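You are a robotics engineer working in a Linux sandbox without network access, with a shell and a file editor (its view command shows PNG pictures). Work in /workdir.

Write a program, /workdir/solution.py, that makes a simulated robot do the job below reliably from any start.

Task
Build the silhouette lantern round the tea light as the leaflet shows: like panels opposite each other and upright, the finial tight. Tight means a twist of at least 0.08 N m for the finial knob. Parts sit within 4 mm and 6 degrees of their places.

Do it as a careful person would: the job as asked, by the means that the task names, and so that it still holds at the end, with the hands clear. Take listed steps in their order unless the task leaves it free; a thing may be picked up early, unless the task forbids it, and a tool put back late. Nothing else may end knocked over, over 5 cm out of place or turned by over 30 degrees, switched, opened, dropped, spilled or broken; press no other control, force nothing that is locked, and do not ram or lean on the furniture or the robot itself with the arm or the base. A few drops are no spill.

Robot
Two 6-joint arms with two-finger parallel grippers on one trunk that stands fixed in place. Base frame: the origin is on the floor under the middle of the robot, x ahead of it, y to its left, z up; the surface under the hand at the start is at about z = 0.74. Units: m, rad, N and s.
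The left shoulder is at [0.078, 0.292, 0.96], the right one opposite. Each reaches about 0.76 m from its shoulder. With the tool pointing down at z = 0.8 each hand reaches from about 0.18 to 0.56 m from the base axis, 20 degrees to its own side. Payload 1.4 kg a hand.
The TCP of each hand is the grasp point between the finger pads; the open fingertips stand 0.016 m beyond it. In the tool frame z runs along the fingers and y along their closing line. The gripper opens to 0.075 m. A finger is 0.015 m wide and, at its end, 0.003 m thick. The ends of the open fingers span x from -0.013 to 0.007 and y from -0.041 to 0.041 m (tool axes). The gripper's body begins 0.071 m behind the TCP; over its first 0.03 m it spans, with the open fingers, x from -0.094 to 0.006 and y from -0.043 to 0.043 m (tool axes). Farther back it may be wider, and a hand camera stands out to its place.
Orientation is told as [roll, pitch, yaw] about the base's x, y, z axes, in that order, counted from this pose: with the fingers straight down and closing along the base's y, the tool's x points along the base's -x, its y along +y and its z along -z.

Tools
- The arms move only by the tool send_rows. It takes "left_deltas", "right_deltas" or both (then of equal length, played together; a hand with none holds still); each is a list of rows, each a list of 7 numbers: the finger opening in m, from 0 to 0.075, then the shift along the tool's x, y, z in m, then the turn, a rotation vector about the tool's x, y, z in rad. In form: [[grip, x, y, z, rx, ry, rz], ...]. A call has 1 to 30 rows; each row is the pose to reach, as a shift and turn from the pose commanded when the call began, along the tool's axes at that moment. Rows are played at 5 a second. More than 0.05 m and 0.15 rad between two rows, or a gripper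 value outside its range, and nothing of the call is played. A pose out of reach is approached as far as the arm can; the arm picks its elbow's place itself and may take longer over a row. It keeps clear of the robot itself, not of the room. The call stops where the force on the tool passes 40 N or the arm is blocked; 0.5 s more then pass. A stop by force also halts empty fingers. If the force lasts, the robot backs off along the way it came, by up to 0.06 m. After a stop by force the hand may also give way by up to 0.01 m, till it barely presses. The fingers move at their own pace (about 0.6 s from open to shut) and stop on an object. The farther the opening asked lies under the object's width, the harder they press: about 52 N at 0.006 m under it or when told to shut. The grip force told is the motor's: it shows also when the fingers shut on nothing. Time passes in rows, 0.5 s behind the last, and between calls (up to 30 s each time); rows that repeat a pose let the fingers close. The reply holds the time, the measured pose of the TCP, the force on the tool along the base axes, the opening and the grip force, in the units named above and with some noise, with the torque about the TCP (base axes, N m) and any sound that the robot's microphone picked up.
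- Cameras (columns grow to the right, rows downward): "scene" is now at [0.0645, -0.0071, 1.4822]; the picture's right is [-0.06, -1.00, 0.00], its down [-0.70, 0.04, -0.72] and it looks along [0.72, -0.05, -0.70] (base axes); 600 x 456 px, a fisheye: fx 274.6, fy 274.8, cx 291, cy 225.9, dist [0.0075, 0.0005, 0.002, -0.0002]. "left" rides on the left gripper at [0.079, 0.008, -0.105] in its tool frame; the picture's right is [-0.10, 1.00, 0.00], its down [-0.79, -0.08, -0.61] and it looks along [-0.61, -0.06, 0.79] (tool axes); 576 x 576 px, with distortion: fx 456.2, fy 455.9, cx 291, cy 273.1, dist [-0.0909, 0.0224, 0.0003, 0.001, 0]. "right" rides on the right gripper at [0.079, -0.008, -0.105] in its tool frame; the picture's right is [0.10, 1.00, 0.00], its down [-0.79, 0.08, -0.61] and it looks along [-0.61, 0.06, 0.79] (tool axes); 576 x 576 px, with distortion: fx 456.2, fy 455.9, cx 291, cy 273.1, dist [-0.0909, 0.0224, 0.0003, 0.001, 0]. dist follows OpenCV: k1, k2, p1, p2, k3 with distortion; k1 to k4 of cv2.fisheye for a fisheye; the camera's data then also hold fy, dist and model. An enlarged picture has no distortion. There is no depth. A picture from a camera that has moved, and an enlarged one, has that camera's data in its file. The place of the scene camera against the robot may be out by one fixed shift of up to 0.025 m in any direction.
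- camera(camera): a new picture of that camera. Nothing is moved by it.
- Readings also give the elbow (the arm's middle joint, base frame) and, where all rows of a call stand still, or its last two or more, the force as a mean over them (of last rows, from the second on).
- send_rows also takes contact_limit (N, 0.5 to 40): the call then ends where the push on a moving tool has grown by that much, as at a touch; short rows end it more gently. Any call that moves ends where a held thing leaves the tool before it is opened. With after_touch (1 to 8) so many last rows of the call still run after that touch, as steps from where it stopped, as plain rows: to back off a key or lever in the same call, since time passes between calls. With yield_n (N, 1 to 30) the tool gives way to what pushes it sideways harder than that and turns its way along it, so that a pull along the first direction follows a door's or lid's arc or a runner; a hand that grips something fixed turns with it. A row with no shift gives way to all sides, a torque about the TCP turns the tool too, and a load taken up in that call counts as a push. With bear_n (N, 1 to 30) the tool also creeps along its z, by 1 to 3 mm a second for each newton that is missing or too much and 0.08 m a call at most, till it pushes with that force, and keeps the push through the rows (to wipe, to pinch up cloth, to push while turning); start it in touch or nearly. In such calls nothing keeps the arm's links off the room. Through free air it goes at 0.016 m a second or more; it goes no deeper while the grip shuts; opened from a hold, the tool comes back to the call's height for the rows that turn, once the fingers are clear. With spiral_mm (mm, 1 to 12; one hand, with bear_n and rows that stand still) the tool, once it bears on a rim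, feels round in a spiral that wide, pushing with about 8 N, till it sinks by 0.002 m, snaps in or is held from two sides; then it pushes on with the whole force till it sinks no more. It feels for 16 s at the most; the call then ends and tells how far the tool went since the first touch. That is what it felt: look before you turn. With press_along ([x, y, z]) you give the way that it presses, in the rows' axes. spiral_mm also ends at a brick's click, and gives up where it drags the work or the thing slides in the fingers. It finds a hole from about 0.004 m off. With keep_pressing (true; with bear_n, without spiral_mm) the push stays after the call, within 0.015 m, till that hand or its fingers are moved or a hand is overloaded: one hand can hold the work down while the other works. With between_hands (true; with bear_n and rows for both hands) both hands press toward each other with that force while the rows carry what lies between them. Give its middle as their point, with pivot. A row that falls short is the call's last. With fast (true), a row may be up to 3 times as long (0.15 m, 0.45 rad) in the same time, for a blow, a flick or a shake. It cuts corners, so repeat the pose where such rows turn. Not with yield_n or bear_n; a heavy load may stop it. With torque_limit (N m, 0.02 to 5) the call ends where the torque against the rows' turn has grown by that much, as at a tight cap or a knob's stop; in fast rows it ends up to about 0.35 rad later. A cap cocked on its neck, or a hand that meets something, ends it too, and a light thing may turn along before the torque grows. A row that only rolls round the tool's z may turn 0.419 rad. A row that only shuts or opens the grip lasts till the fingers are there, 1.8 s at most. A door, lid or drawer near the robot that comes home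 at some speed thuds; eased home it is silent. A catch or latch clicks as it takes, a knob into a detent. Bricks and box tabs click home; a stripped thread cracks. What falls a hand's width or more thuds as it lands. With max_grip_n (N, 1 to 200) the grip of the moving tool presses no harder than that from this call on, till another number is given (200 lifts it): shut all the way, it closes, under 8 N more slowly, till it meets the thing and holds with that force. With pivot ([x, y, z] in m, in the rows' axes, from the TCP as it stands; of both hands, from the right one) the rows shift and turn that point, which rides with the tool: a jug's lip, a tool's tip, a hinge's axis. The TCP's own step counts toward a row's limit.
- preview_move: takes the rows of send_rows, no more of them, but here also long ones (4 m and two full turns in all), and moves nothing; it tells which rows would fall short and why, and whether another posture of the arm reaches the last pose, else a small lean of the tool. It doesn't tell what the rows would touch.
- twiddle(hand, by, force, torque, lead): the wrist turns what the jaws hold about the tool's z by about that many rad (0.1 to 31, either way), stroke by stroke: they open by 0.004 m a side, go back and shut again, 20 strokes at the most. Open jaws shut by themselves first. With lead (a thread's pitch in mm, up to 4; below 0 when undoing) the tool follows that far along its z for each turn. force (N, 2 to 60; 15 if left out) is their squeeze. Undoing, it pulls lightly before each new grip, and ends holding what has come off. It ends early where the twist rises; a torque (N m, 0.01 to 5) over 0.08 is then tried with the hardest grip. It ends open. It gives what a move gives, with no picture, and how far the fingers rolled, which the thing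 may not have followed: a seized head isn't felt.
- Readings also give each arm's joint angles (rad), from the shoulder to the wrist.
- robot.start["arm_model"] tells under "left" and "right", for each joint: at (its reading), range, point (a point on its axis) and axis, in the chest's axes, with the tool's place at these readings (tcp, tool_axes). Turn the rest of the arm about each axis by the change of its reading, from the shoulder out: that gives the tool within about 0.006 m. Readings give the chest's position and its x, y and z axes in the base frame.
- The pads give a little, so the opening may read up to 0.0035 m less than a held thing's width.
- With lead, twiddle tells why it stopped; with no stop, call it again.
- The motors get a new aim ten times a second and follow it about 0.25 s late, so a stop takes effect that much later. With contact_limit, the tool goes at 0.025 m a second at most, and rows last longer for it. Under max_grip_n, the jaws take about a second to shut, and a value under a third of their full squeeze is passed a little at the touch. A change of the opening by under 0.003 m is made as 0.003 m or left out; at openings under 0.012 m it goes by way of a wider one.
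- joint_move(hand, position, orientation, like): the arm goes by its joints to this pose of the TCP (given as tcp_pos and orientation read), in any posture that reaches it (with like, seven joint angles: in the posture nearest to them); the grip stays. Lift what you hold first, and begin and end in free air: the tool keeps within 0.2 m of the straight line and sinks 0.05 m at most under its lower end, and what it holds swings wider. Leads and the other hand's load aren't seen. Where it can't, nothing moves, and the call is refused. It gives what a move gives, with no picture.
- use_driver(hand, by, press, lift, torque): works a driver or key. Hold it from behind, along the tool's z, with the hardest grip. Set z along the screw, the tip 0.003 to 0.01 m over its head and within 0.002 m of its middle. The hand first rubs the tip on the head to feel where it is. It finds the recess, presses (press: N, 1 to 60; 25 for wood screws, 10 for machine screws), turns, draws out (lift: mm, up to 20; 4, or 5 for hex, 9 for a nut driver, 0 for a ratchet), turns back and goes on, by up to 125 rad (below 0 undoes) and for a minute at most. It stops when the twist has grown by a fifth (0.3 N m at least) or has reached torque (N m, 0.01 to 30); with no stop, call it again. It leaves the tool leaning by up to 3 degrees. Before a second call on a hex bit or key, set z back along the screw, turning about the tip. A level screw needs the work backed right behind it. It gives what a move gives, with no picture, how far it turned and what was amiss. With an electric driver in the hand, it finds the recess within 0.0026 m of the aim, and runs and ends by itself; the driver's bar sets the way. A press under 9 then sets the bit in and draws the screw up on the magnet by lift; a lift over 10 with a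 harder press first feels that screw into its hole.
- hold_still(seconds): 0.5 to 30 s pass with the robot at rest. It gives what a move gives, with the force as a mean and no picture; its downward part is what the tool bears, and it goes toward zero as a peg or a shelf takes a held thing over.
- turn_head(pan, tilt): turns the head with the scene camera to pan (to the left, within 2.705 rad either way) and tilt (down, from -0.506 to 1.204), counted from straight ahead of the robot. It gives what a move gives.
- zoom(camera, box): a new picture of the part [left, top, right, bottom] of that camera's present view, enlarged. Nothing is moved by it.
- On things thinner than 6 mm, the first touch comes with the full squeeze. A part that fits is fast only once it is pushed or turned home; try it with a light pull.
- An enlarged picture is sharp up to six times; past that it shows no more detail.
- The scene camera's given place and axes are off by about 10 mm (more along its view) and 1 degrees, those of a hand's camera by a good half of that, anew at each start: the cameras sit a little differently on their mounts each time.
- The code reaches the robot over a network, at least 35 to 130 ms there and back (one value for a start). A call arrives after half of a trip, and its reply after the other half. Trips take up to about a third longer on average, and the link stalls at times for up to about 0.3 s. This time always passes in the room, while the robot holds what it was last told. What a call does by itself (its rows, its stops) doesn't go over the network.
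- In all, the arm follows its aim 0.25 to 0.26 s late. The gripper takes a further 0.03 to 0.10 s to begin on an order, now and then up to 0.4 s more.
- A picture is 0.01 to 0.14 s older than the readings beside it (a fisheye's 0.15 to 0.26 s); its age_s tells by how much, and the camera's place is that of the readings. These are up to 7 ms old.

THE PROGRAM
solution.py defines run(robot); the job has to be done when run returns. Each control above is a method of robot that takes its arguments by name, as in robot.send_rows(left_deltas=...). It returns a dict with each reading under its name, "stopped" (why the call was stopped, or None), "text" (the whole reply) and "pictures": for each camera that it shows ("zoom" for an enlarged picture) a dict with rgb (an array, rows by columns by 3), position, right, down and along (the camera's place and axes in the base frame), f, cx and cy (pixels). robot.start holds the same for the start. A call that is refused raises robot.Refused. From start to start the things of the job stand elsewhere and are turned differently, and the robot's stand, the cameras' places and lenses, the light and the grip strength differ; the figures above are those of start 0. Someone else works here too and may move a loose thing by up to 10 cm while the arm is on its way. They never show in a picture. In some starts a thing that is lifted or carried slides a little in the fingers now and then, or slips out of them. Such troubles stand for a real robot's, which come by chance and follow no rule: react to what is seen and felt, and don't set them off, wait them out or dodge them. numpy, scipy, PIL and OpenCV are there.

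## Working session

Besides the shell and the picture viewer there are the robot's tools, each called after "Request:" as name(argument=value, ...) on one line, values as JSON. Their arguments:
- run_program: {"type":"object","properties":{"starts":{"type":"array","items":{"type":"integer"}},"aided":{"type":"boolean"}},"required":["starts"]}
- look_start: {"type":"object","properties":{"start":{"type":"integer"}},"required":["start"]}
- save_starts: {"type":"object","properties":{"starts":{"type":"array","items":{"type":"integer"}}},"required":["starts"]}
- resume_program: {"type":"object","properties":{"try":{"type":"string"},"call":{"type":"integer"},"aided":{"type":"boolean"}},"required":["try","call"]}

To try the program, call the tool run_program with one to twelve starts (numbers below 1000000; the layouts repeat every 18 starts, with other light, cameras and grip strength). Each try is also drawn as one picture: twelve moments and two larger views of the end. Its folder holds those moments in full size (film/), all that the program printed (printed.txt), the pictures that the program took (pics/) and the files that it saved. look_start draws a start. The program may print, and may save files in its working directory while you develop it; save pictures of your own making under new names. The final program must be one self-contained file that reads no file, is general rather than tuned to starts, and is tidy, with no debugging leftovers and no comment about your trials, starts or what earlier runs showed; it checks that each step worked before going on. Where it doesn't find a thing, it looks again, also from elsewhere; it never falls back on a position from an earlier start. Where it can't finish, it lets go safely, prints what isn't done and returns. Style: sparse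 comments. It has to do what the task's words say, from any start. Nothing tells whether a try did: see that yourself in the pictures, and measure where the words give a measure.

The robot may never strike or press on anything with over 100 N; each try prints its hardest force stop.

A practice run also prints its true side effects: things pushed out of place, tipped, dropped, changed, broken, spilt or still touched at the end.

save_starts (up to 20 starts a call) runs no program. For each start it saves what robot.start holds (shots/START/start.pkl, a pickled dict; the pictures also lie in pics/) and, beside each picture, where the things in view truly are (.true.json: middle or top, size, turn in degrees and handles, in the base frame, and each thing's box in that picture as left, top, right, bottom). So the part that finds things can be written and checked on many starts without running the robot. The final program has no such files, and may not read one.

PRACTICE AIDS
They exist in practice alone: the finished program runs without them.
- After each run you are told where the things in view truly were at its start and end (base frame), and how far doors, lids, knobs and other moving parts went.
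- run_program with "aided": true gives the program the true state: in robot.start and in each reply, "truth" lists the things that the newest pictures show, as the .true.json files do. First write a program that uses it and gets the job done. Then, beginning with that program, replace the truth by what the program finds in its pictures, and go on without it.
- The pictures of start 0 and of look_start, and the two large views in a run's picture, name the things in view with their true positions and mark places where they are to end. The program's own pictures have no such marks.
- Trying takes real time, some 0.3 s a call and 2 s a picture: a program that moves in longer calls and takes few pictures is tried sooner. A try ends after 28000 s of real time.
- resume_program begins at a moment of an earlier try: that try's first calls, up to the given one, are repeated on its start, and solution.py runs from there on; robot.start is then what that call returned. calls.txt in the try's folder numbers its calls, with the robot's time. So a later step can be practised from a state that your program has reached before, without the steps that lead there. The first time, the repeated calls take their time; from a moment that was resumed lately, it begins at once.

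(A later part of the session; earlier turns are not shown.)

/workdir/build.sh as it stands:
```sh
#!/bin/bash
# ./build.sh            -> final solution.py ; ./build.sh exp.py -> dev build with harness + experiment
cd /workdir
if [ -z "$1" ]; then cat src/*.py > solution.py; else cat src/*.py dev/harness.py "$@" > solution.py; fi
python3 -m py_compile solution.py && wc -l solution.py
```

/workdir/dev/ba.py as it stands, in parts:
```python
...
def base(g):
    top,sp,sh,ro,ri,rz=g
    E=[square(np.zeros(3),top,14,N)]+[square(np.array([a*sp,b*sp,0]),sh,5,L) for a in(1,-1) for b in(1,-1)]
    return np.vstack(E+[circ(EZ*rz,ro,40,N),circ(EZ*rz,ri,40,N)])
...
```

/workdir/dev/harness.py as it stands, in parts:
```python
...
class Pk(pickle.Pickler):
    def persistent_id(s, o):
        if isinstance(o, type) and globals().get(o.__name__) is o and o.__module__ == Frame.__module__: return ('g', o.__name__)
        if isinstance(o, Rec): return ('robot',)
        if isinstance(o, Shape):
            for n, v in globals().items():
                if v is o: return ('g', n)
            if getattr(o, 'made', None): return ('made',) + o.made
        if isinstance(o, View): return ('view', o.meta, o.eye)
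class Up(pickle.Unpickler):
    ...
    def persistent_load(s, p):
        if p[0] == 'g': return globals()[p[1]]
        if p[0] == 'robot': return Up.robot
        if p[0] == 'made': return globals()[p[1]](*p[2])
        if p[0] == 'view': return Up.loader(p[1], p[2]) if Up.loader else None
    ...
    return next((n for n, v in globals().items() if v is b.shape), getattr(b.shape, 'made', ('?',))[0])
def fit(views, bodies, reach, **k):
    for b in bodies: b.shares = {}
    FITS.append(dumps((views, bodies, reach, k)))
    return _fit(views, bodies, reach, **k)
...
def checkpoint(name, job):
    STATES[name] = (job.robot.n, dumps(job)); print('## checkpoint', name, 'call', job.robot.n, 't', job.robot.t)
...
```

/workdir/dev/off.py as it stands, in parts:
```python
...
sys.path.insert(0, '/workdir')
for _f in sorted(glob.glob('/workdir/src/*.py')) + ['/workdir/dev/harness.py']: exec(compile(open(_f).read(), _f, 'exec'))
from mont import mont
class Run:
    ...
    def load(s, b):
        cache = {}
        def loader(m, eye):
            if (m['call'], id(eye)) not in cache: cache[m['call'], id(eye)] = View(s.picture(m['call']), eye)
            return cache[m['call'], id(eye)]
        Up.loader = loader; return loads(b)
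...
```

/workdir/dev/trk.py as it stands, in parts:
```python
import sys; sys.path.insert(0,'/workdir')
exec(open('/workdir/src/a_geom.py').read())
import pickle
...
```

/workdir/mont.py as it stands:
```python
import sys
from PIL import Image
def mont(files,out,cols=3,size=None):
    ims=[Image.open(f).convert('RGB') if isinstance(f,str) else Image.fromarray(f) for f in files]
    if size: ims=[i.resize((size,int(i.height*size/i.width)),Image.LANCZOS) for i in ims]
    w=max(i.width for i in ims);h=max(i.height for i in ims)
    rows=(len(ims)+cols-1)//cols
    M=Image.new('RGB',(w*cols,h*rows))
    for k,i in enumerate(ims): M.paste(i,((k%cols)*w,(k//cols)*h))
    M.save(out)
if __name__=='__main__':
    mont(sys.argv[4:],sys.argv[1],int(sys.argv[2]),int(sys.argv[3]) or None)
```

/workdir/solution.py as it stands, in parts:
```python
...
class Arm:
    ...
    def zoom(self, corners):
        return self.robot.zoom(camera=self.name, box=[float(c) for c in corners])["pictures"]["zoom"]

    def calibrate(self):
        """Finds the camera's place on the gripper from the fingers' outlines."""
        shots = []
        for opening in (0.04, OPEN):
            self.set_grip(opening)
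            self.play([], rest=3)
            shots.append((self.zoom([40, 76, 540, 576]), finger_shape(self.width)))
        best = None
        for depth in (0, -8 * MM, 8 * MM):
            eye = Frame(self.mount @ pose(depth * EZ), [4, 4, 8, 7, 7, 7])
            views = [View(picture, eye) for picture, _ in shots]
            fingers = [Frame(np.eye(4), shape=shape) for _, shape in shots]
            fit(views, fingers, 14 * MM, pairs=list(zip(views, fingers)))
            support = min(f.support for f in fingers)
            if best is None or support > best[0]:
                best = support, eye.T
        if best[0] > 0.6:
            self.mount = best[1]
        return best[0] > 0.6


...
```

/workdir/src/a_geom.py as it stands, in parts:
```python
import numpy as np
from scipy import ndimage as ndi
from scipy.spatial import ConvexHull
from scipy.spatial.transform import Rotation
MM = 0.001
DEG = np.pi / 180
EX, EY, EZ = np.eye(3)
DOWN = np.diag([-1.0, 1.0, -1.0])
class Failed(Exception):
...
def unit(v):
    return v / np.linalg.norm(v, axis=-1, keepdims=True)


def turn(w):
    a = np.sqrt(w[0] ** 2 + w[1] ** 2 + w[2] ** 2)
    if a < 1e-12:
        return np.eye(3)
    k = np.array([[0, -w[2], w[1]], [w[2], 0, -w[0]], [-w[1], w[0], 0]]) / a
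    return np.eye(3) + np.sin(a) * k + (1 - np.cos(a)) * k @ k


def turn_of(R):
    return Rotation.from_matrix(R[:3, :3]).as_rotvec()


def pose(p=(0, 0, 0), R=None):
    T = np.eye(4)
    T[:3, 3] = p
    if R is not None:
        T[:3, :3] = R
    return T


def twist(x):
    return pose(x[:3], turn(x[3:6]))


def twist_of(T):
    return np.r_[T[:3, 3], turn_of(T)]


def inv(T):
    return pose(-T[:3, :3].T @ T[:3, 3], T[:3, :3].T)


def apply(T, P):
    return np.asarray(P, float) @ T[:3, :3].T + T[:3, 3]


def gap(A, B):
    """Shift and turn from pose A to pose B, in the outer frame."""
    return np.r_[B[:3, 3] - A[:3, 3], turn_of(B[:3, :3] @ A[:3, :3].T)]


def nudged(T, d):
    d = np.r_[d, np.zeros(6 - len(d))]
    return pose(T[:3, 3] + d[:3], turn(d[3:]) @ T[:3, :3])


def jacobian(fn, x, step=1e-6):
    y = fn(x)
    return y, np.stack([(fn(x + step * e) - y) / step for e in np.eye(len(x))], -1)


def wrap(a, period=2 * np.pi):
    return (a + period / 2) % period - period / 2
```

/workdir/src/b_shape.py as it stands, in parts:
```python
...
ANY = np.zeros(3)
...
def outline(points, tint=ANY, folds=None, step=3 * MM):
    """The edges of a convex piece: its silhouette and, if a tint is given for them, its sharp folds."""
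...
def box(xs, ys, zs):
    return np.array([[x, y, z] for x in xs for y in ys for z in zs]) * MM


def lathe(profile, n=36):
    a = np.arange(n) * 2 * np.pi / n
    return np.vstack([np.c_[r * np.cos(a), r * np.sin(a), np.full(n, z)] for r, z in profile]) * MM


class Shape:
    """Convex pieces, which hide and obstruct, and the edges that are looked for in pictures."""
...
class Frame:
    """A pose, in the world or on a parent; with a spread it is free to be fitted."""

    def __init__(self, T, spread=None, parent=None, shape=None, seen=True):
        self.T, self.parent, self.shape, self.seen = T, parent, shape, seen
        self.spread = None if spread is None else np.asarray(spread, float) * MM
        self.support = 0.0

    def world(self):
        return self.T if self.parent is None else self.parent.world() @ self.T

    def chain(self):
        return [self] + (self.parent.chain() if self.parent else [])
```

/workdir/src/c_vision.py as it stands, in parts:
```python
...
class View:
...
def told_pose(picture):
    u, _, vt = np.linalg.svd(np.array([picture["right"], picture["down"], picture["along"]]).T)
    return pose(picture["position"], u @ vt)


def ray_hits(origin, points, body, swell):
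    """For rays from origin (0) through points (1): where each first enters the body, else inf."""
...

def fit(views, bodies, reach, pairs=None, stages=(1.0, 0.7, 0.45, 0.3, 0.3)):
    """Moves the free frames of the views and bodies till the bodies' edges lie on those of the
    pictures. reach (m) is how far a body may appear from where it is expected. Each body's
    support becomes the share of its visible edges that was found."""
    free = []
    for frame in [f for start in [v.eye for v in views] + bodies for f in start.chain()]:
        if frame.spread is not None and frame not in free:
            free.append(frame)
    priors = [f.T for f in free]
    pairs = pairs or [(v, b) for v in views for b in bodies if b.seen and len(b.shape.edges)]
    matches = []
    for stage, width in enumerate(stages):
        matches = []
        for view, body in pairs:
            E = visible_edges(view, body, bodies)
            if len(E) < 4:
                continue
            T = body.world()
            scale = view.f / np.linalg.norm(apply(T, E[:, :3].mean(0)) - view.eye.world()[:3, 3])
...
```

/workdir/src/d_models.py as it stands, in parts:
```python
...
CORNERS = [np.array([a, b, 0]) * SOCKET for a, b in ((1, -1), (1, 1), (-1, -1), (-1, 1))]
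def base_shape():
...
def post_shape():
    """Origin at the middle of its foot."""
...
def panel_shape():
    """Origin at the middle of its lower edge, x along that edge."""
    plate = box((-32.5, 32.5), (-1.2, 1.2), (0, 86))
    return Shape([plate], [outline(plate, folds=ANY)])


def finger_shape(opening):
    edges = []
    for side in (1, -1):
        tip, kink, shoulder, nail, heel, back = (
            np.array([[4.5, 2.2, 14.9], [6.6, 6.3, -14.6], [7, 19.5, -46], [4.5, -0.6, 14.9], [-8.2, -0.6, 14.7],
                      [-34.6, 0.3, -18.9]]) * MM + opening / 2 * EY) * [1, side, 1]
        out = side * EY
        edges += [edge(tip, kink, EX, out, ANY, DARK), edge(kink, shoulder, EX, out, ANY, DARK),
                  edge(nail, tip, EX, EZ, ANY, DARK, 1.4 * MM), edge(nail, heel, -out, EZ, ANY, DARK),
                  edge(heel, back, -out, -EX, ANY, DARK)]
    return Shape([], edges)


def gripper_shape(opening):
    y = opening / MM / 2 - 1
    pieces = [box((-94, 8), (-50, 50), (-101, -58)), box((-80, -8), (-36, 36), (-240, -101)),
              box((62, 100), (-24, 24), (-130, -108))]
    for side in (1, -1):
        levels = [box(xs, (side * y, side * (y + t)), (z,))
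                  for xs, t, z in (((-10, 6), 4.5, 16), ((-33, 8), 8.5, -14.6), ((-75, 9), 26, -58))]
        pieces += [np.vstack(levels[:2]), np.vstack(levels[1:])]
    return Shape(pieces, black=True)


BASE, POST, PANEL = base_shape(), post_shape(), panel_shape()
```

```bash
cd /workdir && python3 - <<'EOF'
import re
p='src/a_geom.py'; s=open(p).read()
s=s.replace("import numpy as np\n","from functools import lru_cache\n\nimport numpy as np\n",1)
s=s.replace('''def jacobian(''','''def swung(T, point, w):
    """Pose T turned by the rotation vector w about a point of the outer frame."""
    return pose(point, turn(w)) @ pose(-np.asarray(point)) @ T


def between(A, B, n):
    return [nudged(A, gap(A, B) * k / n) for k in range(1, n + 1)]


def jacobian(''')
open(p,'w').write(s)

p='src/d_models.py'; s=open(p).read()
s=s.replace("def gripper_shape(opening):\n    y = opening / MM / 2 - 1","@lru_cache(None)\ndef gripper_shape(opening):\n    y = opening / 2 - 0.6")
s=s.replace('''def finger_shape(''','''def turned_shape(profiles, tint=ANY):
    pieces = [lathe(p) for p in profiles]
    return Shape([lathe(p, 12) for p in profiles], [outline(p, tint, ANY, 2.5 * MM) for p in pieces])


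def roof_shape():
    hat = np.vstack([box((-48, 48), (-48, 48), (0, 5)), box((-11, 11), (-11, 11), (30,))])
    knob = turned_shape([[(13, 28), (13, 47)], [(2.7, 47), (2.7, 55)]])
    return Shape([hat] + knob.pieces, [outline(hat, ANY, ANY, 4 * MM), knob.edges])


def finger_shape(''')
s=s.replace('''BASE, POST, PANEL = base_shape(), post_shape(), panel_shape()''','''BASE, POST, PANEL, ROOF = base_shape(), post_shape(), panel_shape(), roof_shape()
LIGHT = turned_shape([[(19, 0), (19, 18)], [(2, 18), (3.6, 24), (0.6, 35)]])
FINIAL = turned_shape([[(11.5, 0), (11.5, 8)], [(9, 9), (13, 15), (13, 20), (7.5, 28), (2.7, 31)]])
RACK = Shape([box((-15, 15), (-88, 88), (0, 24))])
HOLDER = Shape([box((-25, 25), (-8, 8), (0, 14))])
BOARD = Shape([box((-400, 400), (-700, 700), (-50, 0))])''')
open(p,'w').write(s)
EOF
cat > src/e_arm.py <<'EOF'


# ---------------------------------------------------------------- arms

JOINTS = [0, 1, 3, 4, 5, 6]
OPEN = 0.075
LEVER = np.array([1, 1, 1, 0.15, 0.15, 0.15])
STIFFNESS = np.array([80, 80, 80, 10, 10, 10])


def upright(yaw, lean):
    """Tool axes with the closing line level, the camera behind and the fingers leaning ahead."""
    return turn(yaw * EZ) @ turn(-lean * EY) @ DOWN


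def framing(lens, eye, points, margin):
    """The square part of a camera's picture that holds these points."""
    P = apply(inv(eye), points)
    xy = P[:, :2] / np.maximum(P[:, 2:], 0.01)
    r = np.maximum(np.linalg.norm(xy, axis=1, keepdims=True), 1e-9)
    if lens["model"] == "fisheye":
        xy = xy * np.arctan(r) / r
    else:
        xy = xy * (1 + lens["dist"][0] * np.minimum(r, 1) ** 2 + lens["dist"][1] * np.minimum(r, 1) ** 4)
    size = np.array(lens["rgb"].shape[1::-1])
    uv = np.clip(xy * lens["f"] + [lens["cx"], lens["cy"]], 0, size)
    side = np.ptp(uv, axis=0).max() + 2 * margin * lens["f"] / max(P[:, 2].mean(), 0.05)
    side = np.clip(side, 70, size.min())
    corner = np.clip((uv.min(0) + uv.max(0) - side) / 2, 0, size - side)
    return [float(c) for c in (*corner, *(corner + side))]


class Arm:
    def __init__(self, robot, name):
        self.robot, self.name, self.side = robot, name, 1 if name == "left" else -1
        model, chest = robot.start["arm_model"][name], np.array(robot.start["chest position"])
        self.zero = np.array(model["at"])[JOINTS]
        self.points = np.array(model["point"])[JOINTS] + chest
        self.axes = unit(np.array(model["axis"])[JOINTS])
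        self.low, self.high = np.array(model["range"])[JOINTS].T
        u, _, vt = np.linalg.svd(np.array(model["tool_axes"]).T)
        self.rest = pose(np.array(model["tcp"]) + chest, u @ vt)
        self.errors, self.sightings, self.patch = np.zeros(15), [], np.eye(4)
        self.hand, self.load = Frame(np.eye(4), seen=False), None
        self.note(robot.start)
        self.lens = robot.start["pictures"][name]
        self.eye = Frame(inv(self.told) @ told_pose(self.lens), parent=self.hand)
        self.command, self.aim, self.grip = self.told, self.q, OPEN
        self.sag = np.array([0, -4, -3, 0, 0, 0]) * MM
        self.drag = np.array([9, 23, 15, 14, 11, 12]) * MM

    def links(self, q):
        T, axes, points = np.eye(4), [], []
        for axis, point, angle in zip(self.axes, self.points, q - self.zero):
            axes.append(T[:3, :3] @ axis)
            points.append(apply(T, point))
            R = turn(axis * angle)
            T = T @ pose(point - R @ point, R)
        return T @ self.rest, np.array(axes), np.array(points)

    def forward(self, q):
        return self.links(q)[0]

    def rates(self, q):
        T, axes, points = self.links(q)
        return T, np.r_[np.cross(axes, T[:3, 3] - points).T, axes.T]

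    def inverse(self, goal, q):
        for _ in range(25):
            T, J = self.rates(q)
            miss = gap(T, goal)
            if np.abs(miss).max() < 2e-6:
                return q
            q = q + np.clip(np.linalg.solve(J.T @ J + 1e-6 * np.eye(6), J.T @ miss), -0.4, 0.4)
        return None

    def modelled(self, q, errors):
        return pose(errors[6:9]) @ self.forward(q + errors[:6]) @ twist(errors[9:])

    def tool(self, q):
        """Where the tool truly is at these joint readings, as far as the camera has told."""
        return self.modelled(q, self.errors) @ self.patch

    def leeway(self, q):
        return min((q - self.low).min(), (self.high - q).min(), q[2] - 0.25)

    def joints(self, goal, near=None, margin=0.02):
        if near is None:
            bearing = np.arctan2(*(goal[:3, 3] - self.points[0])[1::-1])
            yaw = np.arctan2(-goal[0, 1], goal[1, 1])
            near = np.array([-self.side * bearing, 0.8, 1.1, 1.2, 1.57, self.side * wrap(yaw - bearing)])
        e = self.errors
        q = self.inverse(pose(-e[6:9]) @ goal @ inv(twist(e[9:]) @ self.patch), near + e[:6])
        return None if q is None or self.leeway(q - e[:6]) < margin else q - e[:6]

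    def learn(self, lasting=True):
        """Takes in the hand's pose as a picture has just shown it."""
        if lasting:
            self.sightings = [s for s in self.sightings if np.abs(s[0] - self.q).max() > 0.06][-19:]
            self.sightings.append((self.q, self.hand.T))
            spread = np.array([50] * 6 + [15] * 3 + [2.5] * 3 + [8] * 3) * MM

            def misses(errors):
                rows = [gap(self.modelled(q, errors), T) * LEVER / (0.8 * MM) for q, T in self.sightings]
                return np.concatenate(rows + [errors / spread])

            for _ in range(2 if len(self.sightings) < 4 else 1):
                miss, J = jacobian(misses, self.errors)
                self.errors = self.errors - np.linalg.lstsq(J, miss, rcond=None)[0]
        self.patch = inv(self.modelled(self.q, self.errors)) @ self.hand.T

    def note(self, reply):
        R = Rotation.from_euler("xyz", reply[self.name + "_orientation"]).as_matrix()
        self.told = pose(reply[self.name + "_tcp_pos"], R @ DOWN)
        read = np.array(reply[self.name + "_joint angles"])[JOINTS]
        q = self.inverse(self.told, read)
        self.q = read if q is None else q
        self.width = reply[self.name + "_gripper_width"]
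        self.hand.T, self.hand.shape = self.tool(self.q), gripper_shape(round(self.width / MM))
        self.reply = reply

    def jump(self, q):
        """Goes there by the joints, which also makes the commanded pose known."""
        T = self.forward(q)
        angles = Rotation.from_matrix(T[:3, :3] @ DOWN).as_euler("xyz")
        self.note(self.robot.joint_move(hand=self.name, position=T[:3, 3].tolist(), orientation=angles.tolist(),
                                        like=np.insert(q, 2, 0).tolist()))
        self.command, self.aim = T, q

    def play(self, aims, rest=1, **options):
        """Sends joint aims as rows; says whether all were played."""
        rows, last = [], self.aim
        for aim in aims:
            aim = np.clip(aim, self.low + 0.004, self.high - 0.004)
            step = gap(self.forward(last), self.forward(aim))
            n = int(max(np.linalg.norm(step[:3]) / 0.04, np.linalg.norm(step[3:]) / 0.13)) + 1
            rows += list(np.linspace(last, aim, n + 1)[1:])
            last = aim
        rows += [last] * rest
        for k in range(0, len(rows), 30):
            part = rows[k:k + 30]
            deltas = [[self.grip, *twist_of(inv(self.command) @ self.forward(q))] for q in part]
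            reply = self.robot.send_rows(**{self.name + "_deltas": deltas}, **options)
            self.note(reply)
            if reply["stopped"] or "out of reach" in reply["text"]:
                self.command, self.aim = self.told, self.q
                return False
            self.command, self.aim = self.forward(part[-1]), part[-1]
        return True

    def follow(self, path, loads=None):
        """Moves through joint positions, leading each joint by what its friction and its load take."""
        aims, last, way = [], self.q, np.zeros(6)
        for k, q in enumerate(path):
            ahead = path[min(k + 3, len(path) - 1)] - last
            way = np.where(np.abs(ahead) > 0.0012, np.sign(ahead), way)
            aims.append(q + self.sag + way * self.drag + (0 if loads is None else loads[k] / STIFFNESS))
            last = q
        first, done = self.q, self.play(aims)
        if done and loads is None:
            miss = np.clip(last - self.q, -0.008, 0.008) * (np.abs(last - first) > 0.003)
            self.sag, self.drag = self.sag + 0.2 * miss, np.clip(self.drag + 0.12 * miss * way, 0.004, 0.04)
        return done

    def path(self, poses):
        qs = [self.q]
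        for T in poses:
            qs.append(self.joints(T, qs[-1], 0.0))
            if qs[-1] is None:
                raise Failed("a pose is out of reach")
        return qs[1:]

    def slide(self, goal, step=8 * MM):
        n = int(np.abs(gap(self.hand.T, goal) * LEVER).max() / step) + 2
        return self.follow(self.path(between(self.hand.T, goal, n)))

    def press(self, poses, point, force, start=None):
        """Goes through the poses while a point of the hand pushes with a force that grows from start."""
        path = self.path(poses)
        forces = np.linspace(force if start is None else start, force, len(path) + 1)[1:]
        loads = []
        for q, F in zip(path, forces):
            T, J = self.rates(q)
            loads.append(J.T @ np.r_[F, np.cross(T[:3, :3] @ point, F)])
        return self.follow(path, loads)

    def relax(self):
        self.play([self.q + self.sag])

    def set_grip(self, opening, **options):
        self.grip = float(opening)
        self.play([], **options)

    def view(self, points, margin):
        corners = framing(self.lens, self.eye.world(), points, margin)
        return View(self.robot.zoom(camera=self.name, box=corners)["pictures"]["zoom"], self.eye)

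    def calibrate(self):
        """Finds the camera's place on the gripper from the fingers' outlines."""
        shots = []
        for opening in (0.04, OPEN):
            self.set_grip(opening)
            self.play([], rest=3)
            picture = self.robot.zoom(camera=self.name, box=[40, 76, 540, 576])["pictures"]["zoom"]
            shots.append((picture, finger_shape(self.width)))
        best = None
        for depth in (0, -8 * MM, 8 * MM):
            eye = Frame(self.eye.T @ pose(depth * EZ), [4, 4, 8, 7, 7, 7])
            views = [View(picture, eye) for picture, _ in shots]
            fingers = [Frame(np.eye(4), shape=shape) for _, shape in shots]
            fit(views, fingers, 14 * MM, pairs=list(zip(views, fingers)))
            support = min(f.support for f in fingers)
            if best is None or support > best[0]:
                best = support, eye.T
        if best[0] > 0.6:
            self.eye.T = best[1]
        return best[0] > 0.6
EOF
cat > src/f_room.py <<'EOF'


# ---------------------------------------------------------------- keeping clear

def placed(shape, T):
    R = T[:3, :3]
    return [(apply(T, points), np.c_[planes[:, :3] @ R.T, planes[:, 3] - planes[:, :3] @ R.T @ T[:3, 3]])
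            for points, planes in zip(shape.pieces, shape.planes)]


@lru_cache(None)
def beam(length):
    return Shape([box((-34, length + 34), (-38, 38), (-38, 38))])


def limbs(arm, q):
    _, axes, points = arm.links(q + arm.errors[:6])
    pieces = []
    for a, b, axis in zip(points[1:4], points[2:5], axes[1:4]):
        x = unit(b - a)
        z = unit(np.cross(x, axis))
        pieces += placed(beam(round(np.linalg.norm(b - a) / MM)), pose(a + arm.errors[6:9], np.c_[x, np.cross(z, x), z]))
    return pieces


class Room:
    """What one arm has to keep clear of."""

    def __init__(self, arm, bodies, other=None):
        self.arm = arm
        self.pieces = [p for b in bodies if arm.hand not in b.chain() for p in placed(b.shape, b.world())]
        if other:
            self.pieces += limbs(other, other.q)
        self.low = np.array([p.min(0) for p, _ in self.pieces])
        self.high = np.array([p.max(0) for p, _ in self.pieces])

    def distance(self, pieces, enough=0.05):
        least = enough
        for points, planes in pieces:
            apart = np.maximum(self.low - points.max(0), points.min(0) - self.high).max(1)
            for k in np.flatnonzero(apart < least):
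                corners, faces = self.pieces[k]
                least = min(least, max(apart[k], ((points @ faces[:, :3].T).min(0) + faces[:, 3]).max(),
                                       ((corners @ planes[:, :3].T).min(0) + planes[:, 3]).max()))
        return least

    def clearance(self, q):
        arm, T = self.arm, self.arm.tool(q)
        pieces = placed(arm.hand.shape, T) + limbs(arm, q)
        if arm.load:
            pieces += placed(arm.load.shape, T @ arm.load.T)
        return self.distance(pieces)

    def steps(self, a, b):
        n = int(np.abs((b - a) * [0.5, 0.5, 0.4, 0.3, 0.3, 0.15]).max() / 0.014) + 1
        return np.linspace(a, b, n + 1)[1:]

    def route(self, start, goal, margin=0.025):
        """Joint positions to pass on a clear way, or None."""
        arm = self.arm
        ends = [(arm.tool(q), self.clearance(q)) for q in (start, goal)]

        def clear(a, b):
            for q in self.steps(a, b)[::-1]:
                T = arm.tool(q)
                need = min(c - MM + 0.2 * np.linalg.norm(gap(T, E) * LEVER) for E, c in ends)
                if self.clearance(q) < min(need, margin):
                    return False
            return True

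        if clear(start, goal):
            return [goal]
        rng, nodes = np.random.default_rng(1), [start, goal]
        for k in range(40):
            T = ends[k % 2][0] if k < 16 else arm.tool(start + rng.random() * (goal - start))
            size = 0.3 + k / 30
            back = unit((arm.points[0] - T[:3, 3]) * [1, 1, 0])
            shift = EZ * rng.uniform(0.04, 0.16) + back * rng.uniform(0, 0.08) + rng.normal(size=3) * 0.03
            q = arm.joints(nudged(T, np.r_[shift, np.cross(EZ, back) * rng.uniform(0, 0.3)] * size))
            if q is not None and self.clearance(q) > margin:
                nodes.append(q)
        cost = np.array([[np.linalg.norm((a - b) * [1, 1, 1, 0.6, 0.6, 0.3]) + 0.15 for a in nodes] for b in nodes])
        tried = set()
        while True:
            total, before = dijkstra(cost, indices=0, return_predecessors=True)
            if np.isinf(total[1]):
                return None
            way = [1]
            while way[0]:
                way.insert(0, before[way[0]])
            for a, b in zip(way, way[1:]):
                if (a, b) not in tried and not clear(nodes[a], nodes[b]):
                    cost[a, b] = cost[b, a] = 0
                    break
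                tried.add((a, b))
            else:
                return [nodes[k] for k in way[1:]]
EOF
sed -i 's/^from scipy.spatial import ConvexHull/from scipy.sparse.csgraph import dijkstra\nfrom scipy.spatial import ConvexHull/' src/a_geom.py
cat > src/g_job.py <<'EOF'


# ---------------------------------------------------------------- looking and moving

LOOSE = [10, 10, 10, 30, 30, 30]


def corners_of(body):
    return apply(body.world(), np.vstack(body.shape.pieces))


class Bench:
    def __init__(self, robot):
        self.robot = robot
        self.arms = [Arm(robot, "left"), Arm(robot, "right")]
        self.things, self.base = [], None

    def other(self, arm):
        return self.arms[arm is self.arms[0]]

    def bodies(self):
        return self.things + [arm.hand for arm in self.arms]

    def room(self, arm, without=()):
        return Room(arm, [b for b in self.bodies() if b not in without], self.other(arm))

    def travel(self, arm, q):
        room = self.room(arm)
        way = room.route(arm.q, q) or room.route(arm.q, q, 0.012)
        if way is None:
            raise Failed("no clear way for the %s arm" % arm.name)
        path = np.vstack([room.steps(a, b) for a, b in zip([arm.q] + way, way)])
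        keep = sorted({0, *range(1, len(path), 2), *range(max(len(path) - 3, 0), len(path))})
        return arm.follow(list(path[keep]))

    def park(self, arm):
        self.travel(arm, arm.joints(pose([0.24, arm.side * 0.42, 1.0], upright(0, 0))))

    def measure(self, views, free, reach, fixed=()):
        """Fits the frames in free, each within its spread, to the edges of those and the fixed bodies."""
        for frame, spread in free.items():
            frame.spread = np.asarray(spread, float) * MM
        shown = [b for b in [*free, *fixed] if b.shape and len(b.shape.edges)]
        fit(views, self.bodies(), reach, [(v, b) for v in views for b in shown])
        for frame in free:
            frame.spread = None
        return min(b.support for b in shown)

    def anchor(self, arm, reach=0.012, spread=LOOSE):
        """Finds the hand's true pose from the base in its picture."""
        view = arm.view(corners_of(self.base), reach + 0.004)
        if self.measure([view], {arm.hand: spread}, reach, [self.base]) < 0.5:
            arm.note(arm.reply)
            return False
        arm.learn()
        return True

    def vantage(self, arm, point, bearings, leans, distances, wanted=None):
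        """The best clear place from which the hand's camera sees a point."""
        room, best = self.room(arm), (-np.inf, None)
        for yaw in bearings:
            for lean in leans:
                for distance in distances:
                    R = upright(yaw * DEG, lean * DEG)
                    sight = np.array([-np.sin(25 * DEG), 0, np.cos(25 * DEG)])
                    T = pose(point - R @ (arm.eye.T[:3, 3] + distance * sight), R)
                    q = arm.joints(T, margin=0.08)
                    if q is None or room.clearance(q) < 0.03:
                        continue
                    eye = apply(T, arm.eye.T[:3, 3])
                    targets = np.array([point]) if wanted is None else wanted
                    hidden = np.any([ray_hits(eye, targets, b, 0) < 0.97 for b in self.bodies() if b is not arm.hand], 0)
                    rank = bearings.index(yaw) + leans.index(lean) + distances.index(distance)
                    best = max(best, (-hidden.mean() - 0.02 * rank, q), key=lambda pair: pair[0])
        return best[1]
EOF
python3 - <<'EOF'
p='/workdir/src/c_vision.py'; s=open(p).read()
s=s.replace("def fit(views, bodies, reach, pairs=None, stages=","def fit(views, bodies, reach, pairs, stages=")
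s=s.replace("    pairs = pairs or [(v, b) for v in views for b in bodies if b.seen and len(b.shape.edges)]\n","")
open(p,'w').write(s)
p='/workdir/src/b_shape.py'; s=open(p).read()
s=s.replace("shape=None, seen=True):\n        self.T, self.parent, self.shape, self.seen = T, parent, shape, seen","shape=None):\n        self.T, self.parent, self.shape = T, parent, shape")
open(p,'w').write(s)
p='/workdir/src/e_arm.py'; s=open(p).read()
s=s.replace("Frame(np.eye(4), seen=False)","Frame(np.eye(4))").replace("pairs=list(zip(views, fingers))","list(zip(views, fingers))")
open(p,'w').write(s)
p='/workdir/dev/harness.py'; s=open(p).read()
s=s.replace("def fit(views, bodies, reach, **k):","def fit(views, bodies, reach, pairs, **k):\n    k['pairs'] = pairs")
s=s.replace("        if isinstance(o, Rec): return ('robot',)","        if isinstance(o, Rec): return ('robot',)\n        if isinstance(o, np.ndarray) and o.ndim == 3 and o.dtype == np.uint8: return ('img', o.shape)")
s=s.replace("        if p[0] == 'robot': return Up.robot","        if p[0] == 'robot': return Up.robot\n        if p[0] == 'img': return np.zeros(p[1], np.uint8)")
s+='''
def truth_pose(t, lift):
    return pose(np.array(t['centre']) - [0, 0, lift], turn(t['yaw'] * DEG * EZ))
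def from_truth(job):
    tr = {}
    for t in job.robot.truth: tr.setdefault(t['name'], []).append(t)
    c = np.array(tr['lantern base'][0]['centre']) + [0, 0, .01]; z = c - [0, 0, .026]
    job.base = Frame(pose(c), shape=BASE)
    job.posts = [Frame(pose(z + [.055, .132 + .045 * k, 0]), shape=POST) for k in range(4)]
    at = [(.083, -.15), (-.007, -.25), (.083, -.25), (-.007, -.15)]; Q = turn(90 * DEG * EZ)
    job.panels = [Frame(pose(z + [x, y, 0], Q), shape=PANEL) for x, y in at]
    job.holders = [Frame(pose(z + [x, y, 0], Q), shape=HOLDER) for x, y in at]
    job.rack = Frame(pose(z + [.055, .1995, 0]), shape=RACK)
    job.roof = Frame(truth_pose(tr['lantern roof'][0], .027), shape=ROOF)
    job.light = Frame(truth_pose(tr['battery tea light'][0], .017), shape=LIGHT)
    job.finial = Frame(truth_pose(tr['finial knob'][0], .015), shape=FINIAL)
    job.leaflet = Frame(pose(z + [.15, 0, -.009], turn(15 * DEG * EY)), shape=Shape([box((0, 100), (-260, 260), (0, 275))]))
    job.things = [job.base, Frame(pose(z), shape=BOARD), job.rack, job.leaflet, job.roof, job.light, job.finial] + job.posts + job.panels + job.holders
def true_of(robot, name, near):
    return min(((t['centre'], t['yaw'], t['tilt']) for t in robot.truth if t['name'] == name), key=lambda t: np.linalg.norm(t[0] - near), default=None)
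'''
open(p,'w').write(s)
EOF
cat > dev/exp3.py <<'EOF'
HELD = [3, .5, 3, 8, 40, 8]
def setup(robot):
    job = Bench(robot); from_truth(job); B = job.base.T
    for a in job.arms:
        a.jump(a.joints(pose([.24, a.side * .42, 1.0], upright(0, 0)))); a.calibrate()
    for a in job.arms:
        for k, (yaw, lean, d) in enumerate([(-30, 10, .27), (-80, 25, .27), (0, 30, .25), (-45, 15, .22)]):
            job.travel(a, job.vantage(a, B[:3, 3], [a.side * yaw], [lean], [d]))
            print(a.name, job.anchor(a, *((.04, [20, 20, 20, 80, 80, 80]) if k == 0 else ())), round(job.base.support, 2))
        job.park(a)
    return job
def pick(job, a, part, G, opening, rise, lift, spread):
    a.set_grip(opening)
    job.travel(a, a.joints(nudged(part.T @ G, rise * EZ)))
    for reach in (.01, .004):
        T0 = part.T; s = job.measure([a.view(corners_of(part), .015)], {part: spread}, reach); print('  seen %.2f' % s, gap(T0, part.T) * 1000)
        a.slide(nudged(part.T @ G, rise * EZ * (reach > .005) * .5))
    for k in range(3):
        miss = gap(a.hand.T, part.T @ G); print('  miss', miss * 1000)
        if np.abs(miss[:3]).max() < 1.2 * MM: break
        a.slide(part.T @ G)
    a.set_grip(0); a.play([], rest=2); print('  width', a.width, a.reply[a.name + '_grasp_force'])
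    part.T, part.parent, a.load = inv(a.hand.T) @ part.T, a.hand, part
    a.slide(nudged(a.hand.T, lift * EZ))
def peek(job, o, p, h=.03):
    v = o.view(np.array([p]), h); return v.meta['call']
def dev_main(robot):
    job = setup(robot); L, R = job.arms; B = job.base.T; shots = []
    checkpoint('setup', job)
    for n, (post, c, yaw, lean) in enumerate(zip(job.posts[::-1], CORNERS, (-90, -90, -90, -90), (15, 15, 15, 15))):
        G = pose([0, 0, .092], upright(yaw * DEG, lean * DEG))
        pick(job, L, post, G, .035, .04, .04, [10, 10, 3, 10, 10, 50])
        post.T = inv(G)
        print('held %.2f' % job.measure([L.view(corners_of(post), .01)], {post: HELD}, .004), twist_of(G @ post.T) * 1000)
        S = pose(B[:3, 3] + c); d = unit(np.array([-1., 1, 0])); low = d * 6 * MM * 2 ** .5
        tilt = np.cross(EZ, d) * 10 * DEG
        def at(slack, z, f=1): return swung(nudged(S, -d * slack * 2 ** .5 + z * EZ), S[:3, 3] + low - d * slack * 2 ** .5 + z * EZ, tilt * f) @ inv(post.T)
        job.travel(L, L.joints(at(2.7 * MM, .02)))
        if n == 0:
            job.travel(R, job.vantage(R, B[:3, 3], [45, 30, 60, 75], [35, 25], [.33, .38])); job.anchor(R)
        def state(tag, look=True):
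            if look:
                vs = [L.view(np.r_[corners_of(job.base)[1::2], corners_of(post)[::2]], .008), R.view(np.r_[corners_of(job.base)[1::2], apply(post.world(), [[0, 0, .06]])], .008)]
                P0 = post.world()
                job.measure(vs, {L.hand: [4, 4, 4, 15, 15, 15], R.hand: [2, 2, 2, 5, 5, 5], post: [1, .3, 1, 3, 10, 3]}, .004, [job.base]); L.learn(False); R.learn(False)
                shots.append(peek(job, R, S[:3, 3], .02))
            print('  %-8s low' % tag, (apply(post.world(), low) - S[:3, 3] - low) * 1000, 'rot', turn_of(post.world()) * 1000, 'pred', (apply(P0, low) - apply(post.world(), low)) * 1000 if look else '', 'sup %.2f %.2f' % (post.support, job.base.support), 'F', L.reply['left_wrist_force'], 'grip', twist_of(G @ post.T) * 1000)
        state('far'); L.slide(at(2.7 * MM, .004)); state('near')
        for k in range(4):
            if np.abs(apply(post.world(), low) - S[:3, 3] - low + d * 2.7 * MM * 2 ** .5)[:2].max() < 1 * MM: break
            L.slide(at(2.7 * MM, .004)); state('again', False)
        pt = post.T[:3, 3]
        L.press(between(L.hand.T, at(2.7 * MM, -.0025), 4), pt, -EZ * .5, EZ * 0); state('touch')
        L.press(between(L.hand.T, at(0, -.004), 5), pt, -EZ * 1.5 + d * 1.0, -EZ * .5); state('corner')
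        L.press(between(L.hand.T, at(0, -.007, 0), 8), pt, -EZ * 2.5 + d * .4, -EZ * 1.5 + d * 1.0); state('upright')
        L.press(between(L.hand.T, at(0, -.024, 0), 6), pt, -EZ * 3, -EZ * 2.5); state('down')
        L.press([at(0, -.024, 0)] * 4, pt, -EZ * (8, 15, 25, 3)[n], -EZ * 3); state('pressed')
        print('  truth', true_of(robot, 'corner post', S[:3, 3]))
        L.relax(); L.set_grip(.03); post.T, post.parent, L.load = post.world(), None, None
        L.slide(nudged(L.hand.T, .035 * EZ))
        job.measure([R.view(np.r_[corners_of(job.base), corners_of(post)], .005)], {R.hand: [2, 2, 2, 5, 5, 5], post: [1, 1, 2, 20, 20, 20]}, .004, [job.base])
        print('  left', gap(S, post.T) * 1000, post.support, true_of(robot, 'corner post', S[:3, 3]))
        checkpoint('post%d' % n, job)
    job.park(L); job.park(R)
    checkpoint('posts', job); print(shots)
EOF
./build.sh dev/exp3.py
```

```text
981 solution.py
```

Request:
run_program(starts=[0], aided=true)

```text
start 0: the program ran to its end; ended at 231 s after 217 calls; force stops 0; side effects: none; picture: runs/007_start0/film.png
truly, at the start (base frame, m): battery tea light middle [0.37, 0.319, 0.766], turned 70.0 degrees; corner post middle [0.427, 0.297, 0.803], turned -90.0 degrees; corner post middle [0.427, 0.252, 0.803], turned -90.0 degrees; corner post middle [0.427, 0.207, 0.803], turned -90.0 degrees; corner post middle [0.427, 0.162, 0.803], turned -90.0 degrees; fir tree panel middle [0.455, -0.12, 0.792], turned -90.0 degrees; butterfly panel middle [0.455, -0.22, 0.792], turned -90.0 degrees; fir tree panel middle [0.365, -0.22, 0.792], turned -90.0 degrees; butterfly panel middle [0.365, -0.12, 0.792], turned -90.0 degrees; lantern roof middle [0.279, -0.175,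 0.776], turned 60.0 degrees; finial knob middle [0.251, 0.195, 0.764], turned 125.0 degrees; lantern base middle [0.372, 0.03, 0.765], turned -90.0 degrees; green job board middle [0.342, 0.03, 0.756], turned -90.0 degrees; pendant box middle [0.372, -0.66, 0.749], turned -86.0 degrees; wax tin middle [0.462, -0.66, 0.748], turned -90.0 degrees; lantern leaflet middle [0.639, 0.001, 0.873], turned -82.0 degrees
truly, at the end (base frame, m): battery tea light middle [0.37, 0.319, 0.766], turned 70.0 degrees; corner post middle [0.408, -0.006, 0.809], turned -89.0 degrees; corner post middle [0.408, 0.066, 0.809], turned -89.0 degrees; corner post middle [0.336, -0.006, 0.809], turned -90.0 degrees; corner post middle [0.321, 0.026, 0.781], turned 23.0 degrees; fir tree panel middle [0.454, -0.12, 0.792], turned -90.0 degrees; butterfly panel middle [0.454, -0.22, 0.792], turned -90.0 degrees; fir tree panel middle [0.364, -0.22, 0.792], turned -90.0 degrees; butterfly panel middle [0.364, -0.12, 0.792], turned -90.0 degrees; lantern roof middle [0.279, -0.175, 0.776], turned 60.0 degrees; finial knob middle [0.251, 0.195, 0.764], turned 125.0 degrees; pendant box middle [0.372, -0.66, 0.749], turned -86.0 degrees; wax tin middle [0.462, -0.66, 0.748], turned -90.0 degrees
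] rot [-1.04 -0.51 -5.31] pred [ 0.49 -0.69 -0.61] sup 0.61 0.91 F [-2.0, 0.2, 6.7] grip [ -0.5   -0.25   0.18  -2.78   0.85 -14.71]
  pressed  low [ -0.94   2.93 -26.47] rot [ 17.24 -24.81  -6.06] pred [-4.5   0.08 -0.37] sup 0.55 0.70 F [-0.1, 0.2, 28.6] grip [ -0.43  -0.15   0.35  -3.22   0.33 -15.28]
  truth ([0.336, -0.006, 0.809], -89.0, 0)
  left [  2.48   2.34 -22.02 -21.3   19.64 -10.58] 0.9487179487179487 ([0.336, -0.006, 0.809], -89.0, 0)
## checkpoint post2 call 171 t 184.1
  seen 0.92 [  5.7    1.95  -1.53   3.39 -42.54 -39.24]
  seen 0.93 [ -2.6   -8.25  -4.34   1.11  -0.39 -34.84]
  miss [-2.29 -0.56 -1.21  6.41  8.27 -2.37]
  miss [-0.57 -0.12 -0.28  0.55  2.14 -4.78]
  width 0.0112 52.1
held 0.93 [ -2.2   -0.25  -4.4    3.21   3.47 -11.48]
  far      low [-2.95 -1.38 20.7 ] rot [-123.77  -89.07    3.77] pred [ 4.27 -2.25  0.62] sup 0.60 0.88 F [5.2, -2.4, -0.6] grip [ -2.07   0.31  -4.36   2.01   3.09 -12.96]
  near     low [-0.1   0.32 -0.05] rot [-119.93 -104.99   -1.54] pred [-0.33 -0.4   0.78] sup 0.65 0.92 F [-0.1, 0.0, 1.4] grip [ -2.01   1.28  -5.95  -0.91   5.18 -15.56]
  again    low [ 2.03 -3.01  4.72] rot [-122.2  -124.39   -0.29] pred  sup 0.65 0.92 F [2.6, -1.8, -2.3] grip [ -2.01   1.28  -5.95  -0.91   5.18 -15.56]
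  touch    low [-0.36 -0.44 -6.05] rot [-116.54 -113.26   -6.15] pred [ 1.21  0.48 -0.  ] sup 0.61 0.89 F [0.1, -0.6, 1.5] grip [ -1.96   1.82  -5.95  -3.83   6.54 -18.63]
  corner   low [-8.69  7.51 -8.79] rot [-102.88 -100.03   -0.37] pred [-0.2  -0.15 -0.32] sup 0.71 0.90 F [3.9, -4.1, -1.5] grip [ -1.87   1.85  -5.96  -3.69   3.66 -24.59]
  upright  low [-15.57  13.74  -8.93] rot [31.51 48.63 14.39] pred [-1.24 -1.53  0.09] sup 0.62 0.92 F [-4.1, 4.1, 2.8] grip [ -1.81   2.13  -5.89  -4.93   3.1  -29.65]
  down     low [-15.82   5.72 -10.51] rot [ 9.95 64.12  5.54] pred [ 2.65 -0.62 -0.13] sup 0.46 0.93 F [-1.7, 0.3, 12.6] grip [ -4.38   3.13  -6.03  -8.26  34.66 -25.62]
  pressed  low [-15.27 -12.2  -16.94] rot [-28.15  40.13 -24.51] pred [2.06 2.33 2.42] sup 0.28 0.89 F [-0.9, -2.0, 11.9] grip [ -4.79   3.36  -7.82 -10.69  36.91 -24.06]
  truth ([0.325, 0.066, 0.828], -88.0, 18)
  left [-15.83 -13.71 -16.85 -32.56  26.99 -31.46] 0.12121212121212122 ([0.321, 0.026, 0.781], 23.0, 90)
## checkpoint post3 call 215 t 219.1
## checkpoint posts call 217 t 231.1
[48, 52, 60, 64, 68, 72, 76, 94, 98, 104, 108, 112, 116, 120, 139, 143, 151, 155, 159, 163, 167, 186, 190, 195, 199, 203, 207, 211]
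calls 217 cpu 15 fits 59
```

```bash
cd /workdir && head -62 runs/007_start0/printed.txt | cut -c1-190; cat > /tmp/k.py <<'EOF'
exec(open('/workdir/dev/off.py').read())
R=Run('007_start0')
sh=[48, 52, 60, 64, 68, 72, 76, 94, 98, 104, 108, 112, 116, 120, 139, 143, 151, 155, 159, 163, 167, 186, 190, 195, 199, 203, 207, 211]
mont([(255*(R.picture(c)['rgb']/255)**.6).astype(np.uint8) for c in sh],'/tmp/b.png',7,260)
EOF
python3 /tmp/k.py
```

```text
left True 0.98
left True 0.98
left True 0.98
left True 0.98
right True 0.98
right True 0.98
right True 0.98
right True 0.98
## checkpoint setup call 32 t 59.2
  seen 0.87 [-1.87 -1.95 -2.92 -2.13 -1.44  1.77]
  seen 0.90 [-0.23  0.85  0.06  0.39  0.22 -3.55]
  miss [-0.36  0.31 -0.7  -2.5   3.62  2.77]
  width 0.0114 52.1
held 0.90 [-0.89  0.27 -0.37  4.79  4.84 -4.42]
  far      low [ 1.75  1.76 18.59] rot [-110.38 -112.67   -5.15] pred [-1.56 -2.98  0.3 ] sup 0.50 0.98 F [0.3, 1.2, 1.4] grip [-0.81  0.52  0.7   4.98  4.27 -6.72]
  near     low [ 0.81 -0.86  4.88] rot [-113.3  -110.78   -4.73] pred [-0.89 -0.25 -1.36] sup 0.54 0.98 F [0.7, -0.1, 0.9] grip [-1.09  0.33  1.02  5.09  7.96 -9.78]
  again    low [0.36 1.73 1.65] rot [-110.97 -110.29   -0.12] pred  sup 0.54 0.98 F [4.5, -3.7, 0.7] grip [-1.09  0.33  1.02  5.09  7.96 -9.78]
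  again    low [ 0.41 -0.84  1.41] rot [-118.2  -113.24    3.34] pred  sup 0.54 0.98 F [5.2, -3.7, 0.0] grip [-1.09  0.33  1.02  5.09  7.96 -9.78]
  again    low [ 2.   -1.39  1.16] rot [-120.99 -119.55    2.53] pred  sup 0.54 0.98 F [3.6, -1.8, -2.5] grip [-1.09  0.33  1.02  5.09  7.96 -9.78]
  again    low [ 1.23 -1.56  1.35] rot [-120.66 -116.72    2.63] pred  sup 0.54 0.98 F [1.9, 0.1, -4.7] grip [-1.09  0.33  1.02  5.09  7.96 -9.78]
  touch    low [-0.02 -1.07 -4.01] rot [-121.5  -118.32   -0.47] pred [ 1.4   1.16 -0.15] sup 0.55 0.97 F [0.1, -0.6, 1.5] grip [ -1.06   0.33   1.01   3.89   7.64 -13.1 ]
  corner   low [ 0.13 -1.13 -4.82] rot [-128.81 -127.04   -4.7 ] pred [0.35 1.35 0.78] sup 0.58 0.96 F [5.2, -5.2, 1.6] grip [ -1.     0.32   1.01   2.72   6.88 -16.56]
  upright  low [ -0.59  -0.58 -14.97] rot [-6.4  11.88  0.22] pred [-2.45 -0.7   1.04] sup 0.61 0.97 F [-5.4, 5.3, -2.0] grip [ -1.01   0.4   -0.04   1.79   7.07 -19.4 ]
  down     low [ -0.6   -0.65 -19.94] rot [-6.81  7.71  1.12] pred [ 0.49 -1.02 -0.38] sup 0.61 0.95 F [5.3, -3.6, 7.3] grip [ -1.05   0.43  -0.04   1.29   7.78 -22.03]
  pressed  low [ -0.42  -0.59 -20.02] rot [-4.49  0.64 -3.59] pred [-0.86  0.12 -0.84] sup 0.64 0.95 F [4.6, -2.4, 15.5] grip [ -0.97   0.49  -0.03   1.08   6.35 -24.62]
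  truth ([0.408, -0.006, 0.809], -89.0, 0)
  left [  2.01   1.37 -18.4  -27.28  39.34  56.96] 0.9135802469135802 ([0.408, -0.006, 0.809], -89.0, 0)
## checkpoint post0 call 80 t 106.7
  seen 0.76 [ 1.38  1.15 -3.91  2.01 -2.9   4.62]
  seen 0.91 [-0.06  1.17  1.5   1.94  0.45  3.2 ]
  miss [-0.7   0.32 -0.93  5.26  7.2   3.26]
  width 0.0114 52.4
held 0.88 [-0.52 -0.18 -0.67  0.03 -0.01 -1.95]
  far      low [-2.4   1.1  19.69] rot [-113.3  -111.11   -0.09] pred [ 2.23 -0.85 -3.23] sup 0.61 0.96 F [0.5, 0.5, 0.8] grip [-0.44 -0.03  2.55  0.05 -0.76 -2.21]
  near     low [ 1.66 -1.44  3.24] rot [-118.95 -117.06   -0.68] pred [-0.59 -0.28 -0.17] sup 0.61 0.97 F [-0.5, 0.5, 1.6] grip [-0.45  0.23  2.7  -0.62  0.2  -2.36]
  again    low [ 2.27 -1.35  2.87] rot [-121.21 -120.69    2.58] pred  sup 0.61 0.97 F [6.0, -2.5, -0.7] grip [-0.45  0.23  2.7  -0.62  0.2  -2.36]
  again    low [ 2.49 -2.66  3.6 ] rot [-123.65 -123.13    0.56] pred  sup 0.61 0.97 F [1.8, 0.5, -2.1] grip [-0.45  0.23  2.7  -0.62  0.2  -2.36]
  touch    low [ 0.29 -1.01 -3.97] rot [-119.92 -115.85    1.51] pred [ 0.16  0.07 -0.31] sup 0.64 0.96 F [0.3, -0.3, 1.2] grip [-0.32  0.47  2.7  -1.34 -1.1  -3.49]
  corner   low [ 0.5  -1.05 -5.18] rot [-126.06 -124.9    -1.81] pred [0.46 1.06 0.48] sup 0.67 0.96 F [3.3, -2.7, -1.5] grip [-0.27  0.61  2.69 -1.7  -1.   -4.63]
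  upright  low [ -0.15  -0.26 -13.51] rot [-5.69  5.09 -3.98] pred [-1.75 -0.24  0.08] sup 0.67 0.96 F [-4.9, 4.6, -1.7] grip [-0.29  0.75  2.69 -1.59 -0.11 -5.29]
  down     low [ -0.11  -0.28 -18.55] rot [-0.04  4.16  8.31] pred [ 0.32 -1.16 -0.56] sup 0.68 0.95 F [3.0, -1.1, 9.8] grip [-0.27  0.93  2.69 -1.4  -0.3  -5.79]
  pressed  low [ -0.    -0.23 -18.57] rot [-1.44 -0.19  5.86] pred [-0.96  0.68 -1.29] sup 0.67 0.95 F [1.8, -1.8, 21.9] grip [-0.32  1.03  2.69 -0.8   0.26 -6.19]
  truth ([0.408, 0.066, 0.809], -89.0, 0)
  left [  1.91   1.93 -15.31 -32.54  30.29  14.92] 0.9166666666666666 ([0.408, 0.066, 0.809], -89.0, 0)
## checkpoint post1 call 124 t 143.8
  seen 0.70 [ 2.25  0.   -2.97  3.36 -7.53 13.07]
  seen 0.84 [ -0.77  -0.36   2.26   1.16   1.83 -15.36]
  miss [-1.62  0.24 -1.31  1.17  8.85 -3.99]
  miss [-0.15 -0.25 -0.68  0.56  3.13 -0.61]
  width 0.0114 51.6
held 0.89 [-0.6  -0.29  0.26  0.15  2.   -3.83]
  far      low [-1.98  0.41 16.37] rot [-109.44 -108.48   -7.78] pred [ 1.91 -0.9   1.35] sup 0.72 0.91 F [1.5, -0.4, 1.3] grip [-0.72 -0.58  1.86  1.12  1.94 -6.4 ]
  near     low [-0.5  -1.77  2.89] rot [-120.15 -120.49   -3.55] pred [ 1.86  1.55 -0.71] sup 0.68 0.92 F [0.0, 0.1, 1.9] grip [-0.69 -0.78  2.9   1.13  1.11 -8.08]
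  again    low [ 2.31 -4.1   2.05] rot [-124.04 -120.15   -2.37] pred  sup 0.68 0.92 F [-4.3, 3.9, -2.2] grip [-0.69 -0.78  2.9   1.13  1.11 -8.08]
  again    low [ 0.55 -1.15  2.45] rot [-115.55 -116.39   -2.22] pred  sup 0.68 0.92 F [3.3, -4.0, -2.0] grip [-0.69 -0.78  2.9   1.13  1.11 -8.08]
  again    low [ 1.02 -1.71  4.11] rot [-121.85 -119.52   -0.76] pred  sup 0.68 0.92 F [2.0, -5.0, -0.8] grip [-0.69 -0.78  2.9   1.13  1.11 -8.08]
  again    low [ 2.08 -2.84  4.02] rot [-122.25 -122.28   -1.87] pred  sup 0.68 0.92 F [-3.3, 3.1, 0.0] grip [-0.69 -0.78  2.9   1.13  1.11 -8.08]
  touch    low [ 1.66 -2.15 -0.32] rot [-121.08 -120.44   -2.87] pred [-0.36 -0.08  0.81] sup 0.70 0.93 F [-0.6, -1.6, 6.6] grip [-0.82 -0.55  1.83  0.26  3.78 -9.72]
  corner   low [ 1.46 -1.98 -0.97] rot [-130.91 -126.15    2.27] pred [-1.23 -0.28  0.93] sup 0.72 0.93 F [3.9, -3.1, 1.1] grip [ -0.82  -0.42   1.27  -0.8    4.41 -11.42]
  upright  low [ -0.27  -0.34 -14.11] rot [ 0.39 -2.88 -7.6 ] pred [-0.64  0.68  1.16] sup 0.61 0.92 F [-4.6, 4.0, -2.0] grip [ -0.43  -0.34   0.12  -2.21   0.05 -13.22]
  down     low [ -0.31  -0.33 -20.39] rot [-1.04 -0.51 -5.31] pred [ 0.49 -0.69 -0.61] sup 0.61 0.91 F [-2.0, 0.2, 6.7] grip [ -0.5   -0.25   0.18  -2.78   0.85 -14.71]
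  pressed  low [ -0.94   2.93 -26.47] rot [ 17.24 -24.81  -6.06] pred [-4.5   0.08 -0.37] sup 0.55 0.70 F [-0.1, 0.2, 28.6] grip [ -0.43  -0.15   0.35  -3.22   0.33 -15.28]
```

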